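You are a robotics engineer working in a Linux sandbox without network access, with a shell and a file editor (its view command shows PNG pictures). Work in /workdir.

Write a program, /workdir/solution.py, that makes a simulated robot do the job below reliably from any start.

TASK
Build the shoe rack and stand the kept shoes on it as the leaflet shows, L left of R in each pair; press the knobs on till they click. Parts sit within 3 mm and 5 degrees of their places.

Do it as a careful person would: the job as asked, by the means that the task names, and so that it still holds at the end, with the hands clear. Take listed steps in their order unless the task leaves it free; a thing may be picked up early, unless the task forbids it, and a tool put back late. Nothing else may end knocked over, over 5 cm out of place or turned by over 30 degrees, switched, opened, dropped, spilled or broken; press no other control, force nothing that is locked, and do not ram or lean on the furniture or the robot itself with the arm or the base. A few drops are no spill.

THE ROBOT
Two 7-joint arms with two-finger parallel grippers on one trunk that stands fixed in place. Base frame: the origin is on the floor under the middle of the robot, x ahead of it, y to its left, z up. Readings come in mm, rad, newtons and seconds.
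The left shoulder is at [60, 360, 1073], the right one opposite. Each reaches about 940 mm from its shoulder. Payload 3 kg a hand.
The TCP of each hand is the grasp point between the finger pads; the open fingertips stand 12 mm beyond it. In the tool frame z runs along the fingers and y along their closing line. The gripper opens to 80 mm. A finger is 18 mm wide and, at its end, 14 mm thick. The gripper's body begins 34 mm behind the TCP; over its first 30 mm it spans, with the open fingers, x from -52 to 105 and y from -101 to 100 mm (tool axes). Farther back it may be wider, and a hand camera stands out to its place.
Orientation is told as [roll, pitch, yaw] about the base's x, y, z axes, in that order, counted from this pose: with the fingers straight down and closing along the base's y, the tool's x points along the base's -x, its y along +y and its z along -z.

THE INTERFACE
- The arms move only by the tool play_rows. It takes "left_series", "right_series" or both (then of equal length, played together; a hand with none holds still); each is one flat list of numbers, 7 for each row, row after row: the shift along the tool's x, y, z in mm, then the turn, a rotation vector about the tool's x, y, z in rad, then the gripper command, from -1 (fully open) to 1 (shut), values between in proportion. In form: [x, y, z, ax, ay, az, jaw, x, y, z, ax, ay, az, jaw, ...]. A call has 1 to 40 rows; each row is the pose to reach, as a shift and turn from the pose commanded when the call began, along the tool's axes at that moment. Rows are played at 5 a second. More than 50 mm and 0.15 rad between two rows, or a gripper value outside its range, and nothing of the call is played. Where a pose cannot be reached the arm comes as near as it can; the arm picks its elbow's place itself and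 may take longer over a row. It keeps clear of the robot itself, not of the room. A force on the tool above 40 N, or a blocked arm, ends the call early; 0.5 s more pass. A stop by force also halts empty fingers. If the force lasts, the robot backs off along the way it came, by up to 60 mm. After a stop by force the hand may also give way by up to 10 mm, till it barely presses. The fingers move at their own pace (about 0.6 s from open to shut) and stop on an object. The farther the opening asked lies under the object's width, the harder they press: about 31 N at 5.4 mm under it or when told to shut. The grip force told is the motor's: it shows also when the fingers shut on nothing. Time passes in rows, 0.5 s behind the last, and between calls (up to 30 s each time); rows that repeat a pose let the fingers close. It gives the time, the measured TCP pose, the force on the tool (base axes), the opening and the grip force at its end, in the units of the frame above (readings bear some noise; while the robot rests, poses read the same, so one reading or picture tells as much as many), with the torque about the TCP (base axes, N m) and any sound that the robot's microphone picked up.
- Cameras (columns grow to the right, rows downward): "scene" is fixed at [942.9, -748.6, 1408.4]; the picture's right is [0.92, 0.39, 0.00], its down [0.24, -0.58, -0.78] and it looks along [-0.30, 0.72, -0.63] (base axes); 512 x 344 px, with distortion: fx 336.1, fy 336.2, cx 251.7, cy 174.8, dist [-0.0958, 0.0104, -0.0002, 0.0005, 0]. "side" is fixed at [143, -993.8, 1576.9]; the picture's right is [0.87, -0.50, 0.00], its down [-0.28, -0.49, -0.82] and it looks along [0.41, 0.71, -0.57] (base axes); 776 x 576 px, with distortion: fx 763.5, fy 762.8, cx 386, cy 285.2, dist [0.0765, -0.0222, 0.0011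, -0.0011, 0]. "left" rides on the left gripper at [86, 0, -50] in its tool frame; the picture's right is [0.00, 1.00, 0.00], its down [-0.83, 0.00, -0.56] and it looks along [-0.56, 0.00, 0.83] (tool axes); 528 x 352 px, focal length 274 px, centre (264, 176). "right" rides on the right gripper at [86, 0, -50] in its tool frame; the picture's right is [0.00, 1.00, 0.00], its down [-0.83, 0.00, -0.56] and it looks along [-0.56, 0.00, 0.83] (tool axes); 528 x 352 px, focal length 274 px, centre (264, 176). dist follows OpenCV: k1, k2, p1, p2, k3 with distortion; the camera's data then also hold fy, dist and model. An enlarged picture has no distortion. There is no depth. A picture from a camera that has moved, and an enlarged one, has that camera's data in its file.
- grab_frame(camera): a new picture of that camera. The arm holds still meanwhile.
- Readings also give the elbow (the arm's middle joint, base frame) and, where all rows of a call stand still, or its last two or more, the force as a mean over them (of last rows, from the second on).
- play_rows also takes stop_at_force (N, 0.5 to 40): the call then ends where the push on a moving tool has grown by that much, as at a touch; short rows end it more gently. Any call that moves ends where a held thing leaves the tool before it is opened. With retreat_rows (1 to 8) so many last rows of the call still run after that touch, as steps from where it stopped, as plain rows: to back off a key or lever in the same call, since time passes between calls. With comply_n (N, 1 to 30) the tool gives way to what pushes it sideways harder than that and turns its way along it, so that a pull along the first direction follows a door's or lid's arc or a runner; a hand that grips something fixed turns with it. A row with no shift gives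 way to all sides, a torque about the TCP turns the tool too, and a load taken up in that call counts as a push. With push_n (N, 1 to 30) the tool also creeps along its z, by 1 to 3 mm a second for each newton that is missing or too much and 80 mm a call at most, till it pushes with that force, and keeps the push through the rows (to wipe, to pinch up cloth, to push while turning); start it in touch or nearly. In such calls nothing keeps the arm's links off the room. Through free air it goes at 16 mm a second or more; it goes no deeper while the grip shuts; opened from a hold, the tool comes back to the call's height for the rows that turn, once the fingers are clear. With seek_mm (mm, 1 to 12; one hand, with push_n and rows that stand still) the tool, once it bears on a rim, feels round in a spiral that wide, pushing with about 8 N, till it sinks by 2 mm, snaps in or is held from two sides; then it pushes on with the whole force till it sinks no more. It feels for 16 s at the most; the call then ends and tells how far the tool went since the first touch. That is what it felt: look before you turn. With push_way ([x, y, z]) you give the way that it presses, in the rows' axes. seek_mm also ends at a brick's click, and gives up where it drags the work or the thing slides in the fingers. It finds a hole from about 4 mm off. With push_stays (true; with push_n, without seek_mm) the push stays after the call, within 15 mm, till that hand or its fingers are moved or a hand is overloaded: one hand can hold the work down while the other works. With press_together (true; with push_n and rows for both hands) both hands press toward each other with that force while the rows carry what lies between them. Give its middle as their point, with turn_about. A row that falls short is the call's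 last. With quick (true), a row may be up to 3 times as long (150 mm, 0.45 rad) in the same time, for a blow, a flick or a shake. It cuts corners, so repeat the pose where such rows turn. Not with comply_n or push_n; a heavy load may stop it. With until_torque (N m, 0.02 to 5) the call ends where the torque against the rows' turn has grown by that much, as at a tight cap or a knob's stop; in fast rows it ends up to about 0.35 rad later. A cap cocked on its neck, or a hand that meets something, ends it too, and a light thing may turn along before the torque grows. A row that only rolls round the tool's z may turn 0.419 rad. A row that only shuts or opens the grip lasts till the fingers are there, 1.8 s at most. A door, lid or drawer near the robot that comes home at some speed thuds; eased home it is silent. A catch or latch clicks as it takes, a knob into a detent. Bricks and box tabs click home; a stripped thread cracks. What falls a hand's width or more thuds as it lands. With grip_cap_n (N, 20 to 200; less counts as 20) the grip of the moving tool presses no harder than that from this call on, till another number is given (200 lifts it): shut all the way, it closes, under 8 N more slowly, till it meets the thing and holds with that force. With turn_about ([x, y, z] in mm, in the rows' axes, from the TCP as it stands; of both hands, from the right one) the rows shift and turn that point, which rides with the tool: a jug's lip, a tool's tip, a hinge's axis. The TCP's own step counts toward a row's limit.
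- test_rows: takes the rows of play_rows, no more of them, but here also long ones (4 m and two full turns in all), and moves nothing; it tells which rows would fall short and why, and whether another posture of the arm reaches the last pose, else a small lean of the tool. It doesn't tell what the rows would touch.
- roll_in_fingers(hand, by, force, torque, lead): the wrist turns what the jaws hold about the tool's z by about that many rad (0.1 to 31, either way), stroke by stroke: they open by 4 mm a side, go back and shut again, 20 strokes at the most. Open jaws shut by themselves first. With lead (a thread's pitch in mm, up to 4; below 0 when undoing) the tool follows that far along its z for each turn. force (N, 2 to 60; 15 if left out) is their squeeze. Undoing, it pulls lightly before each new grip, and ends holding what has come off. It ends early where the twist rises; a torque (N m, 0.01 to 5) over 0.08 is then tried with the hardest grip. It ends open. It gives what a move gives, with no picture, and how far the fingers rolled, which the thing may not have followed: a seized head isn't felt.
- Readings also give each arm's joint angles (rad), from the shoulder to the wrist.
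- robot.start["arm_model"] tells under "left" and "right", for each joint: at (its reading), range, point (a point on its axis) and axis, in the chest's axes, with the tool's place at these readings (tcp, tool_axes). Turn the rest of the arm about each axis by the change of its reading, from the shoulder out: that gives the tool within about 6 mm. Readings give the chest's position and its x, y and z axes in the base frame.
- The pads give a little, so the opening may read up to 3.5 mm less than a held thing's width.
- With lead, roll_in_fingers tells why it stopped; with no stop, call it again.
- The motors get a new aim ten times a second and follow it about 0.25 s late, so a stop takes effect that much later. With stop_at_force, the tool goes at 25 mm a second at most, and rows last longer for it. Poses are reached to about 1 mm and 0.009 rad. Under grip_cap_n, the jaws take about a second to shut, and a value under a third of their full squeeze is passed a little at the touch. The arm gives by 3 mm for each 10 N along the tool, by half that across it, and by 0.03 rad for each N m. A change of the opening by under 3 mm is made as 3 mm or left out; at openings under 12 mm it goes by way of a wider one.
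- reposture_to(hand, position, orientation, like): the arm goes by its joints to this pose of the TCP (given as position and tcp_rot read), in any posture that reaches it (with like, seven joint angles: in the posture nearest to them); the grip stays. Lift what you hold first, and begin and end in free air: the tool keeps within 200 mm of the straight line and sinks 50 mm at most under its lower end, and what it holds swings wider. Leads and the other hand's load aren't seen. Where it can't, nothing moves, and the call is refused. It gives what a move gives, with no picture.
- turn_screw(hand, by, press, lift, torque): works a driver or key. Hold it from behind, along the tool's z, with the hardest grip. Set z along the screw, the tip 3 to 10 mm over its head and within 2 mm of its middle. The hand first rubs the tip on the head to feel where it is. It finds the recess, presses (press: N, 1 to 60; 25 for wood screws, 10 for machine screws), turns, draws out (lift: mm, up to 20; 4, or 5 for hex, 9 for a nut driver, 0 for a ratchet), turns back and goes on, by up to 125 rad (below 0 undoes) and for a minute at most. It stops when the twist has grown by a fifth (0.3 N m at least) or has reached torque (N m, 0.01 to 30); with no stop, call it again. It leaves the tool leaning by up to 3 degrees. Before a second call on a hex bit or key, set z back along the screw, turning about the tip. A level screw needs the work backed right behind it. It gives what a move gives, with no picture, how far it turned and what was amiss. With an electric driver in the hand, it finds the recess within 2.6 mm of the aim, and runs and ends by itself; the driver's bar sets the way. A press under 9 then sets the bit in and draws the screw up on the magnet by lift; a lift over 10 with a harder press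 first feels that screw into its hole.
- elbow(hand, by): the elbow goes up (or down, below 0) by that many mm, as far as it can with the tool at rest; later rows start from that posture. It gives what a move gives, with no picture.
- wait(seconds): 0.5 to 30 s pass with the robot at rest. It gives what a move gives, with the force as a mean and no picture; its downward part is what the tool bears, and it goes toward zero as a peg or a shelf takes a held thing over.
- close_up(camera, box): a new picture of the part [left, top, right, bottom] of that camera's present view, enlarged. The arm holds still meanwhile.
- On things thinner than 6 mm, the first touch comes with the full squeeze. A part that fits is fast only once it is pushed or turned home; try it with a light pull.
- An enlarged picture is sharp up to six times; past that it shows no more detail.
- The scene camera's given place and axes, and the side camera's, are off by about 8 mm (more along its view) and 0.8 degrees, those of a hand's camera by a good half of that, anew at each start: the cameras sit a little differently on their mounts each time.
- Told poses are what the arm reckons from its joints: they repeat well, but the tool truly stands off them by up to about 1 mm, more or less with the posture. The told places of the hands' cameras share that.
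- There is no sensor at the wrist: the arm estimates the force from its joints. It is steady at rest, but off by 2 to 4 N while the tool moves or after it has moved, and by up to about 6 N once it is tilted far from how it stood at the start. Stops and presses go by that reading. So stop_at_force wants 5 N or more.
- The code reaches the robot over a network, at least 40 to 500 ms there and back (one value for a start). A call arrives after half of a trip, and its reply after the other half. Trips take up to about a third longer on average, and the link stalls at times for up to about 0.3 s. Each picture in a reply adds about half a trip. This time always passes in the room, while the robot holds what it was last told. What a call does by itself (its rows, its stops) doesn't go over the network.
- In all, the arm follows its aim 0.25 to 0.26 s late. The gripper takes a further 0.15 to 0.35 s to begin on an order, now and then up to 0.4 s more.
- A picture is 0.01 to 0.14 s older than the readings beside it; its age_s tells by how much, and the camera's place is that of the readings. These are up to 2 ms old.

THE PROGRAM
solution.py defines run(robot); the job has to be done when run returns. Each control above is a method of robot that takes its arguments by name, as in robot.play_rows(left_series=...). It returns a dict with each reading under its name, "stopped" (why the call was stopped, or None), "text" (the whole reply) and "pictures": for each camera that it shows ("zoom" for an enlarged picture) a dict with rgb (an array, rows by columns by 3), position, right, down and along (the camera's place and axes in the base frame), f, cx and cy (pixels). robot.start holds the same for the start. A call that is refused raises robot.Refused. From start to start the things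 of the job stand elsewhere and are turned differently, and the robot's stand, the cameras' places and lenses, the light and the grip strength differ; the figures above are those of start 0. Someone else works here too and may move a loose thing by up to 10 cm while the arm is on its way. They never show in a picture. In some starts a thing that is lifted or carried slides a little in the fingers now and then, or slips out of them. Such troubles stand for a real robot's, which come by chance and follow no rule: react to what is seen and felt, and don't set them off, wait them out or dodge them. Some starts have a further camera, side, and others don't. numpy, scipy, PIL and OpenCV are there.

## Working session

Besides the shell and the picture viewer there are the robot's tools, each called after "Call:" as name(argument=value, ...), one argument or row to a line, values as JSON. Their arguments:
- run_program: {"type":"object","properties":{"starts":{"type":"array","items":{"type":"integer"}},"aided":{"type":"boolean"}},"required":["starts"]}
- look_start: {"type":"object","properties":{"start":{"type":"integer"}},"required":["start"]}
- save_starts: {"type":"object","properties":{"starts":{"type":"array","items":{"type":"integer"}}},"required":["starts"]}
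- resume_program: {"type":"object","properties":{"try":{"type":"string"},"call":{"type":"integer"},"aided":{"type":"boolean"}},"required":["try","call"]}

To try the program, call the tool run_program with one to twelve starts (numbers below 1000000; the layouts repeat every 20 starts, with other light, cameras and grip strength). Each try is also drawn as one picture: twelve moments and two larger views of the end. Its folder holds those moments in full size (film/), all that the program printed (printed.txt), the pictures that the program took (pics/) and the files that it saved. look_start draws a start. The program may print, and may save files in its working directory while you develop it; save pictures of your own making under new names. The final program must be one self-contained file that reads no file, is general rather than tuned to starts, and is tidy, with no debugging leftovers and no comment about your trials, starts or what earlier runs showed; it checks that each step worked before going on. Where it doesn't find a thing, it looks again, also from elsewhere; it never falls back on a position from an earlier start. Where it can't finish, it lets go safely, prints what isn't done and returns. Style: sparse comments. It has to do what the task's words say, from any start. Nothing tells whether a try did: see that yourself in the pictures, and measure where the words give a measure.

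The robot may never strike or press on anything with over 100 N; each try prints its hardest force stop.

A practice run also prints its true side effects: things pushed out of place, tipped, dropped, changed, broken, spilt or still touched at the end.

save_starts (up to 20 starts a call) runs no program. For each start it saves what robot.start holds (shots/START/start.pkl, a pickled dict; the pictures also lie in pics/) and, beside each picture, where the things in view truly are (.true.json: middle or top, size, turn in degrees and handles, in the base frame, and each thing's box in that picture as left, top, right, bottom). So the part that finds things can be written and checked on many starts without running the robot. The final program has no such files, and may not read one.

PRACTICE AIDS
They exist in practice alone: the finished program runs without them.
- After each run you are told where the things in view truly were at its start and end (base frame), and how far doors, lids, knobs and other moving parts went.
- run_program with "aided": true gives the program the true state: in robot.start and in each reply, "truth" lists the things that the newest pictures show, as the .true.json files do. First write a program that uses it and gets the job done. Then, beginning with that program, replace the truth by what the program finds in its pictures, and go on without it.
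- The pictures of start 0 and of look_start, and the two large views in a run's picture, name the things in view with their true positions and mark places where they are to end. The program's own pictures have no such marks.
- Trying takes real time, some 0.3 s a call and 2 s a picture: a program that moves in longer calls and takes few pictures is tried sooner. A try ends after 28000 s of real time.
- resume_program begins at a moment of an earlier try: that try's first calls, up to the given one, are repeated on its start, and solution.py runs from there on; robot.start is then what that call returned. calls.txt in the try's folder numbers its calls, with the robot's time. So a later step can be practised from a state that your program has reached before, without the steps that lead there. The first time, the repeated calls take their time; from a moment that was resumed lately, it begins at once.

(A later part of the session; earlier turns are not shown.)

Call:
run_program(
  starts=[40,42,44,47,50,54,56,59],
  aided=true,
)

```text
start 40: the program ran to its end; ended at 1377 s after 677 calls; force stops 0; side effects: none; picture: runs/040_start40/film.png
truly, at the start (base frame, mm): shoe rack base middle [789.0, 9.0, 757.0], turned -92.0 degrees; slatted rack shelf middle [745.0, 428.0, 751.0], turned 59.0 degrees; rack post middle [618.0, 214.0, 823.0], turned -87.0 degrees; rack post middle [692.0, 217.0, 823.0], turned -87.0 degrees; rack post middle [767.0, 221.0, 823.0], turned -87.0 degrees; rack post middle [842.0, 225.0, 823.0], turned -87.0 degrees; toddler boot middle [791.0, -397.0, 784.0], turned -87.0 degrees; toddler boot middle [633.0, -227.0, 784.0], turned -94.0 degrees; toddler strap shoe middle [623.0, -303.0, 767.0], turned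 91.0 degrees; toddler strap shoe middle [795.0, -230.0, 767.0], turned -93.0 degrees; toddler trainer middle [629.0, -394.0, 774.0], turned -95.0 degrees; toddler trainer middle [793.0, -313.0, 774.0], turned -89.0 degrees; rack knob middle [601.0, 47.0, 756.0], turned 93.0 degrees; rack knob middle [605.0, -7.0, 756.0], turned 93.0 degrees; rack knob middle [608.0, -60.0, 756.0], turned 93.0 degrees; rack knob middle [611.0, -114.0, 756.0], turned 93.0 degrees
truly, at the end (base frame, mm): shoe rack base middle [789.0, 9.0, 757.0], turned -92.0 degrees; slatted rack shelf middle [789.0, 9.0, 890.0], turned -2.0 degrees; rack post middle [853.0, -140.0, 835.0], turned 178.0 degrees; rack post middle [861.0, 154.0, 835.0], turned -92.0 degrees; rack post middle [717.0, -136.0, 835.0], turned -92.0 degrees; rack post middle [726.0, 158.0, 835.0], turned -91.0 degrees; toddler boot middle [789.0, 40.0, 801.0], turned -91.0 degrees; toddler boot middle [788.0, -22.0, 801.0], turned -92.0 degrees; toddler strap shoe middle [792.0, 107.0, 911.0], turned -91.0 degrees; toddler strap shoe middle [789.0, 44.0, 911.0], turned -91.0 degrees; toddler trainer middle [788.0, -26.0, 918.0], turned -92.0 degrees; toddler trainer middle [787.0, -90.0, 918.0], turned -91.0 degrees; rack knob middle [726.0, 158.0, 914.0], turned 60.0 degrees; rack knob middle [861.0, 154.0, 914.0], turned 147.0 degrees; rack knob middle [853.0, -140.0, 914.0], turned 61.0 degrees; rack knob middle [717.0, -136.0, 914.0], turned 116.0 degrees

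start 42: the program ran to its end; ended at 1423 s after 661 calls; force stops 0; side effects: none; picture: runs/040_start42/film.png
truly, at the start (base frame, mm): shoe rack base middle [744.0, 13.0, 757.0], turned -90.0 degrees; slatted rack shelf middle [724.0, 377.0, 751.0], turned -92.0 degrees; rack post middle [604.0, 226.0, 823.0], turned -89.0 degrees; rack post middle [679.0, 227.0, 823.0], turned -89.0 degrees; rack post middle [754.0, 228.0, 823.0], turned -89.0 degrees; rack post middle [829.0, 230.0, 823.0], turned -89.0 degrees; toddler boot middle [791.0, -405.0, 784.0], turned -88.0 degrees; toddler boot middle [636.0, -231.0, 784.0], turned -95.0 degrees; toddler strap shoe middle [632.0, -315.0, 767.0], turned -89.0 degrees; toddler strap shoe middle [791.0, -227.0, 767.0], turned 103.0 degrees; toddler trainer middle [629.0, -398.0, 774.0], turned -96.0 degrees; toddler trainer middle [794.0, -321.0, 774.0], turned -90.0 degrees; rack knob middle [592.0, 85.0, 756.0], turned 91.0 degrees; rack knob middle [593.0, 31.0, 756.0], turned 91.0 degrees; rack knob middle [594.0, -23.0, 756.0], turned 91.0 degrees; rack knob middle [595.0, -77.0, 756.0], turned 91.0 degrees
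truly, at the end (base frame, mm): shoe rack base middle [744.0, 13.0, 757.0], turned -90.0 degrees; slatted rack shelf middle [744.0, 13.0, 890.0], turned 180.0 degrees; rack post middle [812.0, -135.0, 835.0], turned 180.0 degrees; rack post middle [677.0, 160.0, 835.0], turned -89.0 degrees; rack post middle [813.0, 159.0, 835.0], turned -89.0 degrees; rack post middle [675.0, -134.0, 835.0], turned -91.0 degrees; toddler boot middle [746.0, 44.0, 801.0], turned -90.0 degrees; toddler boot middle [745.0, -20.0, 801.0], turned -90.0 degrees; toddler strap shoe middle [744.0, 111.0, 911.0], turned -89.0 degrees; toddler strap shoe middle [743.0, 48.0, 911.0], turned -90.0 degrees; toddler trainer middle [745.0, -22.0, 918.0], turned -91.0 degrees; toddler trainer middle [744.0, -87.0, 918.0], turned -91.0 degrees; rack knob middle [677.0, 160.0, 914.0], turned 60.0 degrees; rack knob middle [813.0, 159.0, 914.0], turned 66.0 degrees; rack knob middle [812.0, -135.0, 914.0], turned 121.0 degrees; rack knob middle [675.0, -134.0, 914.0], turned 120.0 degrees

start 44: the program ran to its end; ended at 1549 s after 687 calls; force stops 0; side effects: none; picture: runs/040_start44/film.png
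truly, at the start (base frame, mm): shoe rack base middle [699.0, 68.0, 757.0], turned -90.0 degrees; slatted rack shelf middle [710.0, 480.0, 751.0], turned 105.0 degrees; rack post middle [544.0, 280.0, 823.0], turned -88.0 degrees; rack post middle [619.0, 283.0, 823.0], turned -88.0 degrees; rack post middle [694.0, 285.0, 823.0], turned -88.0 degrees; rack post middle [769.0, 288.0, 823.0], turned -88.0 degrees; toddler boot middle [745.0, -344.0, 784.0], turned -86.0 degrees; toddler boot middle [584.0, -176.0, 784.0], turned -93.0 degrees; toddler strap shoe middle [583.0, -260.0, 767.0], turned -87.0 degrees; toddler strap shoe middle [746.0, -177.0, 767.0], turned -92.0 degrees; toddler trainer middle [583.0, -343.0, 774.0], turned -94.0 degrees; toddler trainer middle [745.0, -260.0, 774.0], turned -88.0 degrees; rack knob middle [548.0, 122.0, 756.0], turned 90.0 degrees; rack knob middle [548.0, 68.0, 756.0], turned 90.0 degrees; rack knob middle [547.0, 14.0, 756.0], turned 90.0 degrees; rack knob middle [547.0, -40.0, 756.0], turned 90.0 degrees
truly, at the end (base frame, mm): shoe rack base middle [699.0, 68.0, 757.0], turned -90.0 degrees; slatted rack shelf middle [699.0, 69.0, 890.0], turned 0.0 degrees; rack post middle [768.0, -78.0, 835.0], turned -90.0 degrees; rack post middle [767.0, 215.0, 835.0], turned -179.0 degrees; rack post middle [632.0, -79.0, 835.0], turned -180.0 degrees; rack post middle [631.0, 215.0, 835.0], turned -90.0 degrees; toddler boot middle [699.0, 100.0, 801.0], turned -90.0 degrees; toddler boot middle [698.0, 36.0, 801.0], turned -90.0 degrees; toddler strap shoe middle [698.0, 165.0, 911.0], turned -90.0 degrees; toddler strap shoe middle [699.0, 104.0, 911.0], turned -90.0 degrees; toddler trainer middle [701.0, 33.0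, 918.0], turned -90.0 degrees; toddler trainer middle [700.0, -30.0, 918.0], turned -90.0 degrees; rack knob middle [632.0, -79.0, 914.0], turned -18.0 degrees; rack knob middle [767.0, 215.0, 914.0], turned 39.0 degrees; rack knob middle [768.0, -78.0, 914.0], turned 150.0 degrees; rack knob middle [631.0, 215.0, 914.0], turned 29.0 degrees

start 47: the program ran to its end; ended at 1492 s after 629 calls; force stops 0; side effects: none; picture: runs/040_start47/film.png
truly, at the start (base frame, mm): shoe rack base middle [672.0, 49.0, 757.0], turned -89.0 degrees; slatted rack shelf middle [654.0, 493.0, 751.0], turned 118.0 degrees; rack post middle [511.0, 268.0, 823.0], turned -87.0 degrees; rack post middle [586.0, 272.0, 823.0], turned -87.0 degrees; rack post middle [661.0, 277.0, 823.0], turned -87.0 degrees; rack post middle [736.0, 281.0, 823.0], turned -87.0 degrees; toddler boot middle [689.0, -353.0, 784.0], turned -86.0 degrees; toddler boot middle [527.0, -187.0, 784.0], turned -93.0 degrees; toddler strap shoe middle [527.0, -270.0, 767.0], turned -87.0 degrees; toddler strap shoe middle [689.0, -187.0, 767.0], turned -92.0 degrees; toddler trainer middle [527.0, -353.0, 774.0], turned -94.0 degrees; toddler trainer middle [689.0, -270.0, 774.0], turned -88.0 degrees; rack knob middle [517.0, 159.0, 756.0], turned 86.0 degrees; rack knob middle [513.0, 105.0, 756.0], turned 86.0 degrees; rack knob middle [509.0, 51.0, 756.0], turned 86.0 degrees; rack knob middle [505.0, -3.0, 756.0], turned 86.0 degrees
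truly, at the end (base frame, mm): shoe rack base middle [672.0, 49.0, 757.0], turned -89.0 degrees; slatted rack shelf middle [671.0, 49.0, 890.0], turned 1.0 degrees; rack post middle [742.0, -97.0, 835.0], turned -89.0 degrees; rack post middle [738.0, 197.0, 835.0], turned -179.0 degrees; rack post middle [606.0, -99.0, 835.0], turned -179.0 degrees; rack post middle [602.0, 195.0, 835.0], turned -89.0 degrees; toddler boot middle [671.0, 80.0, 801.0], turned -89.0 degrees; toddler boot middle [672.0, 18.0, 801.0], turned -89.0 degrees; toddler strap shoe middle [671.0, 146.0, 911.0], turned -89.0 degrees; toddler strap shoe middle [672.0, 86.0, 911.0], turned -88.0 degrees; toddler trainer middle [672.0, 15.0, 918.0], turned -89.0 degrees; toddler trainer middle [672.0, -50.0, 918.0], turned -90.0 degrees; rack knob middle [606.0, -99.0, 914.0], turned -15.0 degrees; rack knob middle [738.0, 197.0, 914.0], turned 30.0 degrees; rack knob middle [742.0, -97.0, 914.0], turned 115.0 degrees; rack knob middle [602.0, 195.0, 914.0], turned 65.0 degrees

start 50: the program ran to its end; ended at 561 s after 277 calls; force stops 9, the hardest at 46 N; side effects: none; picture: runs/040_start50/film.png
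truly, at the start (base frame, mm): shoe rack base middle [705.0, 48.0, 757.0], turned -90.0 degrees; slatted rack shelf middle [648.0, 498.0, 751.0], turned -15.0 degrees; rack post middle [560.0, 262.0, 823.0], turned -88.0 degrees; rack post middle [635.0, 264.0, 823.0], turned -88.0 degrees; rack post middle [710.0, 266.0, 823.0], turned -88.0 degrees; rack post middle [785.0, 268.0, 823.0], turned -88.0 degrees; toddler boot middle [739.0, -353.0, 784.0], turned -86.0 degrees; toddler boot middle [577.0, -186.0, 784.0], turned -93.0 degrees; toddler strap shoe middle [577.0, -270.0, 767.0], turned -87.0 degrees; toddler strap shoe middle [739.0, -186.0, 767.0], turned -92.0 degrees; toddler trainer middle [577.0, -353.0, 774.0], turned -94.0 degrees; toddler trainer middle [739.0, -269.0, 774.0], turned -88.0 degrees; rack knob middle [529.0, 84.0, 756.0], turned 92.0 degrees; rack knob middle [531.0, 30.0, 756.0], turned 92.0 degrees; rack knob middle [532.0, -24.0, 756.0], turned 92.0 degrees; rack knob middle [534.0, -78.0, 756.0], turned 92.0 degrees
truly, at the end (base frame, mm): shoe rack base middle [705.0, 48.0, 757.0], turned -90.0 degrees; slatted rack shelf middle [648.0, 498.0, 751.0], turned -15.0 degrees; rack post middle [771.0, -100.0, 835.0], turned -90.0 degrees; rack post middle [774.0, 194.0, 835.0], turned 180.0 degrees; rack post middle [635.0, -99.0, 835.0], turned 178.0 degrees; rack post middle [638.0, 195.0, 835.0], turned -90.0 degrees; toddler boot middle [704.0, 79.0, 801.0], turned -90.0 degrees; toddler boot middle [705.0, 16.0, 801.0], turned -90.0 degrees; toddler strap shoe middle [577.0, -270.0, 767.0], turned -87.0 degrees; toddler strap shoe middle [739.0, -186.0, 767.0], turned -92.0 degrees; toddler trainer middle [577.0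, -353.0, 774.0], turned -94.0 degrees; toddler trainer middle [739.0, -269.0, 774.0], turned -88.0 degrees; rack knob middle [529.0, 84.0, 756.0], turned 92.0 degrees; rack knob middle [531.0, 30.0, 756.0], turned 92.0 degrees; rack knob middle [532.0, -24.0, 756.0], turned 92.0 degrees; rack knob middle [534.0, -78.0, 756.0], turned 92.0 degrees
Not done: shelf, knob, knob, knob, knob, strap shoe L, strap shoe R, trainer L, trainer R

start 54: the program ran to its end; ended at 628 s after 284 calls; force stops 6, the hardest at 43 N; side effects: none; picture: runs/040_start54/film.png
truly, at the start (base frame, mm): shoe rack base middle [604.0, 9.0, 757.0], turned -92.0 degrees; slatted rack shelf middle [554.0, 446.0, 751.0], turned 3.0 degrees; rack post middle [465.0, 237.0, 823.0], turned -93.0 degrees; rack post middle [539.0, 233.0, 823.0], turned -93.0 degrees; rack post middle [614.0, 230.0, 823.0], turned -93.0 degrees; rack post middle [689.0, 226.0, 823.0], turned -93.0 degrees; toddler boot middle [636.0, -401.0, 784.0], turned -84.0 degrees; toddler boot middle [468.0, -240.0, 784.0], turned -91.0 degrees; toddler strap shoe middle [471.0, -324.0, 767.0], turned -85.0 degrees; toddler strap shoe middle [630.0, -234.0, 767.0], turned -90.0 degrees; toddler trainer middle [474.0, -407.0, 774.0], turned -92.0 degrees; toddler trainer middle [633.0, -317.0, 774.0], turned -86.0 degrees; rack knob middle [444.0, 60.0, 756.0], turned 82.0 degrees; rack knob middle [436.0, 7.0, 756.0], turned 82.0 degrees; rack knob middle [429.0, -47.0, 756.0], turned 82.0 degrees; rack knob middle [421.0, -100.0, 756.0], turned 82.0 degrees
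truly, at the end (base frame, mm): shoe rack base middle [604.0, 9.0, 757.0], turned -92.0 degrees; slatted rack shelf middle [553.0, 446.0, 751.0], turned 3.0 degrees; rack post middle [666.0, -141.0, 835.0], turned 178.0 degrees; rack post middle [678.0, 153.0, 835.0], turned 178.0 degrees; rack post middle [530.0, -135.0, 835.0], turned 177.0 degrees; rack post middle [541.0, 159.0, 835.0], turned -92.0 degrees; toddler boot middle [605.0, 40.0, 801.0], turned -92.0 degrees; toddler boot middle [603.0, -23.0, 801.0], turned -92.0 degrees; toddler strap shoe middle [471.0, -324.0, 767.0], turned -85.0 degrees; toddler strap shoe middle [630.0, -234.0, 767.0], turned -90.0 degrees; toddler trainer middle [474.0, -407.0, 774.0], turned -92.0 degrees; toddler trainer middle [633.0, -317.0, 774.0], turned -86.0 degrees; rack knob middle [444.0, 60.0, 756.0], turned 82.0 degrees; rack knob middle [436.0, 7.0, 756.0], turned 82.0 degrees; rack knob middle [429.0, -47.0, 756.0], turned 82.0 degrees; rack knob middle [421.0, -100.0, 756.0], turned 82.0 degrees
Not done: shelf, knob, knob, knob, knob, strap shoe L, strap shoe R, trainer L, trainer R

start 56: the program ran to its end; ended at 1438 s after 604 calls; force stops 0; side effects: none; picture: runs/040_start56/film.png
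truly, at the start (base frame, mm): shoe rack base middle [551.0, 149.0, 757.0], turned -88.0 degrees; slatted rack shelf middle [476.0, 546.0, 751.0], turned 101.0 degrees; rack post middle [380.0, 368.0, 823.0], turned -90.0 degrees; rack post middle [455.0, 369.0, 823.0], turned -90.0 degrees; rack post middle [530.0, 369.0, 823.0], turned -90.0 degrees; rack post middle [605.0, 369.0, 823.0], turned -90.0 degrees; toddler boot middle [579.0, -250.0, 784.0], turned -84.0 degrees; toddler boot middle [411.0, -90.0, 784.0], turned -91.0 degrees; toddler strap shoe middle [414.0, -174.0, 767.0], turned -85.0 degrees; toddler strap shoe middle [572.0, -83.0, 767.0], turned -90.0 degrees; toddler trainer middle [417.0, -257.0, 774.0], turned -92.0 degrees; toddler trainer middle [576.0, -166.0, 774.0], turned -86.0 degrees; rack knob middle [368.0, 226.0, 756.0], turned 92.0 degrees; rack knob middle [370.0, 172.0, 756.0], turned 92.0 degrees; rack knob middle [372.0, 118.0, 756.0], turned 92.0 degrees; rack knob middle [374.0, 64.0, 756.0], turned 92.0 degrees
truly, at the end (base frame, mm): shoe rack base middle [551.0, 149.0, 757.0], turned -88.0 degrees; slatted rack shelf middle [552.0, 148.0, 890.0], turned 2.0 degrees; rack post middle [624.0, 3.0, 835.0], turned -179.0 degrees; rack post middle [615.0, 297.0, 835.0], turned -178.0 degrees; rack post middle [488.0, -1.0, 835.0], turned -178.0 degrees; rack post middle [479.0, 294.0, 835.0], turned -88.0 degrees; toddler boot middle [551.0, 180.0, 801.0], turned -88.0 degrees; toddler boot middle [553.0, 116.0, 801.0], turned -88.0 degrees; toddler strap shoe middle [548.0, 247.0, 911.0], turned -89.0 degrees; toddler strap shoe middle [550.0, 184.0, 911.0], turned -88.0 degrees; toddler trainer middle [551.0,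 113.0, 918.0], turned -88.0 degrees; toddler trainer middle [555.0, 50.0, 918.0], turned -89.0 degrees; rack knob middle [488.0, -1.0, 914.0], turned 34.0 degrees; rack knob middle [615.0, 297.0, 914.0], turned 62.0 degrees; rack knob middle [624.0, 3.0, 914.0], turned 34.0 degrees; rack knob middle [479.0, 294.0, 914.0], turned 156.0 degrees

start 59: the program ran to its end; ended at 1410 s after 668 calls; force stops 0; side effects: none; picture: runs/040_start59/film.png
truly, at the start (base frame, mm): shoe rack base middle [744.0, -44.0, 757.0], turned -87.0 degrees; slatted rack shelf middle [756.0, 379.0, 751.0], turned -81.0 degrees; rack post middle [577.0, 166.0, 823.0], turned -86.0 degrees; rack post middle [651.0, 172.0, 823.0], turned -86.0 degrees; rack post middle [726.0, 177.0, 823.0], turned -86.0 degrees; rack post middle [801.0, 183.0, 823.0], turned -86.0 degrees; toddler boot middle [782.0, -448.0, 784.0], turned -86.0 degrees; toddler boot middle [620.0, -281.0, 784.0], turned -93.0 degrees; toddler strap shoe middle [620.0, -365.0, 767.0], turned -87.0 degrees; toddler strap shoe middle [784.0, -263.0, 767.0], turned -96.0 degrees; toddler trainer middle [620.0, -448.0, 774.0], turned -94.0 degrees; toddler trainer middle [782.0, -364.0, 774.0], turned -88.0 degrees; rack knob middle [581.0, 23.0, 756.0], turned 83.0 degrees; rack knob middle [574.0, -31.0, 756.0], turned 83.0 degrees; rack knob middle [568.0, -84.0, 756.0], turned 83.0 degrees; rack knob middle [562.0, -138.0, 756.0], turned 83.0 degrees
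truly, at the end (base frame, mm): shoe rack base middle [744.0, -44.0, 757.0], turned -87.0 degrees; slatted rack shelf middle [744.0, -44.0, 890.0], turned -177.0 degrees; rack post middle [820.0, -187.0, 835.0], turned -177.0 degrees; rack post middle [804.0, 106.0, 835.0], turned -89.0 degrees; rack post middle [684.0, -195.0, 835.0], turned -177.0 degrees; rack post middle [668.0, 99.0, 835.0], turned -87.0 degrees; toddler boot middle [742.0, -14.0, 801.0], turned -86.0 degrees; toddler boot middle [745.0, -75.0, 801.0], turned -87.0 degrees; toddler strap shoe middle [737.0, 53.0, 911.0], turned -87.0 degrees; toddler strap shoe middle [741.0, -7.0, 911.0], turned -86.0 degrees; toddler trainer middle [745.0, -78.0, 918.0], turned -87.0 degrees; toddler trainer middle [750.0, -142.0, 918.0], turned -87.0 degrees; rack knob middle [684.0, -195.0, 914.0], turned 111.0 degrees; rack knob middle [804.0, 106.0, 914.0], turned 86.0 degrees; rack knob middle [820.0, -187.0, 914.0], turned 87.0 degrees; rack knob middle [668.0, 99.0, 914.0], turned 109.0 degrees
```

```bash
cd /workdir && dev/pr 040 | sed -e 's/[0-9]* DROP [^;]*; [0-9]* held thing left tool;/D/g' | cut -c1-900; ls runs/040_start50 | head -50
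```

```text
40: D D D D D D D D D 355 knob is not where it was; D 397 knob needs another grip where it is now; D 456 fingers met something over strap shoe L; D D D D
42: D D D D D D D D D D 383 knob is not where it was; D D D 526 no grip took strap shoe R straight to its place; D D
44: D D 120 boot R is not where it was; D D D D D D D D D D 507 OUT; D D D
47: 50 boot L is not where it was; D D D D 166 rack's corner is not where it was; D D D D D D D D D D D
50: D D D D D D D 234 left arm fell short; 238 stopped in row 7 (left hand): force on tool passed its ; 242 left arm fell short; 247 stopped in row 3 (left hand): force on tool passed its ;++++++ 274 stopped in row 7 (left hand): force on tool passed its ; 277 Not done: shelf, knob, knob, knob, knob, strap shoe L, ;
54: D D D D D D D 239 stopped in row 3 (left hand): force on tool passed its ;+++ 254 stopped in row 7 (left hand): force on tool passed its ;+ 261 left arm fell short;++++ 284 Not done: shelf, knob, knob, knob, knob, strap shoe L, ;
56: D D D D D D D D D D D D D D D
59: 50 boot L is not where it was; D D D D 167 rack's corner is not where it was; D D D D D D D 434 rack's corner is not where it was; 440 knob did not go over its dowel;+ D D D D
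calls.txt
film
film.png
fits.pkk
joints.txt
log.txt
pics
printed.txt
solution.py
v001_calibrate-view.pk
v001_calibrate-view.png
v002_calibrate-view.pk
v002_calibrate-view.png
v003_calibrate-view.pk
v003_calibrate-view.png
v004_calibrate-view.pk
v004_calibrate-view.png
v005_calibrate-view.pk
v005_calibrate-view.png
v006_calibrate-view.pk
v006_calibrate-view.png
v007_calibrate-view.pk
v007_calibrate-view.png
v008_calibrate-view.pk
v008_calibrate-view.png
v009_prepare-view.pk
v009_prepare-view.png
v010_spot_rack-view.pk
v010_spot_rack-view.png
v011_search-view.pk
v011_search-view.png
v012_align_camera-view.pk
v012_align_camera-view.png
v013_align_camera-view.pk
v013_align_camera-view.png
v014_align_camera-view.pk
v014_align_camera-view.png
v015_align_camera-view.pk
v015_align_camera-view.png
v016_align_camera-view.pk
v016_align_camera-view.png
v017_align_camera-view.pk
v017_align_camera-view.png
v018_search-view.pk
v018_search-view.png
v019_notice-view.pk
v019_notice-view.png
v020_notice-view.pk
v020_notice-view.png
v021_notice-view.pk
```

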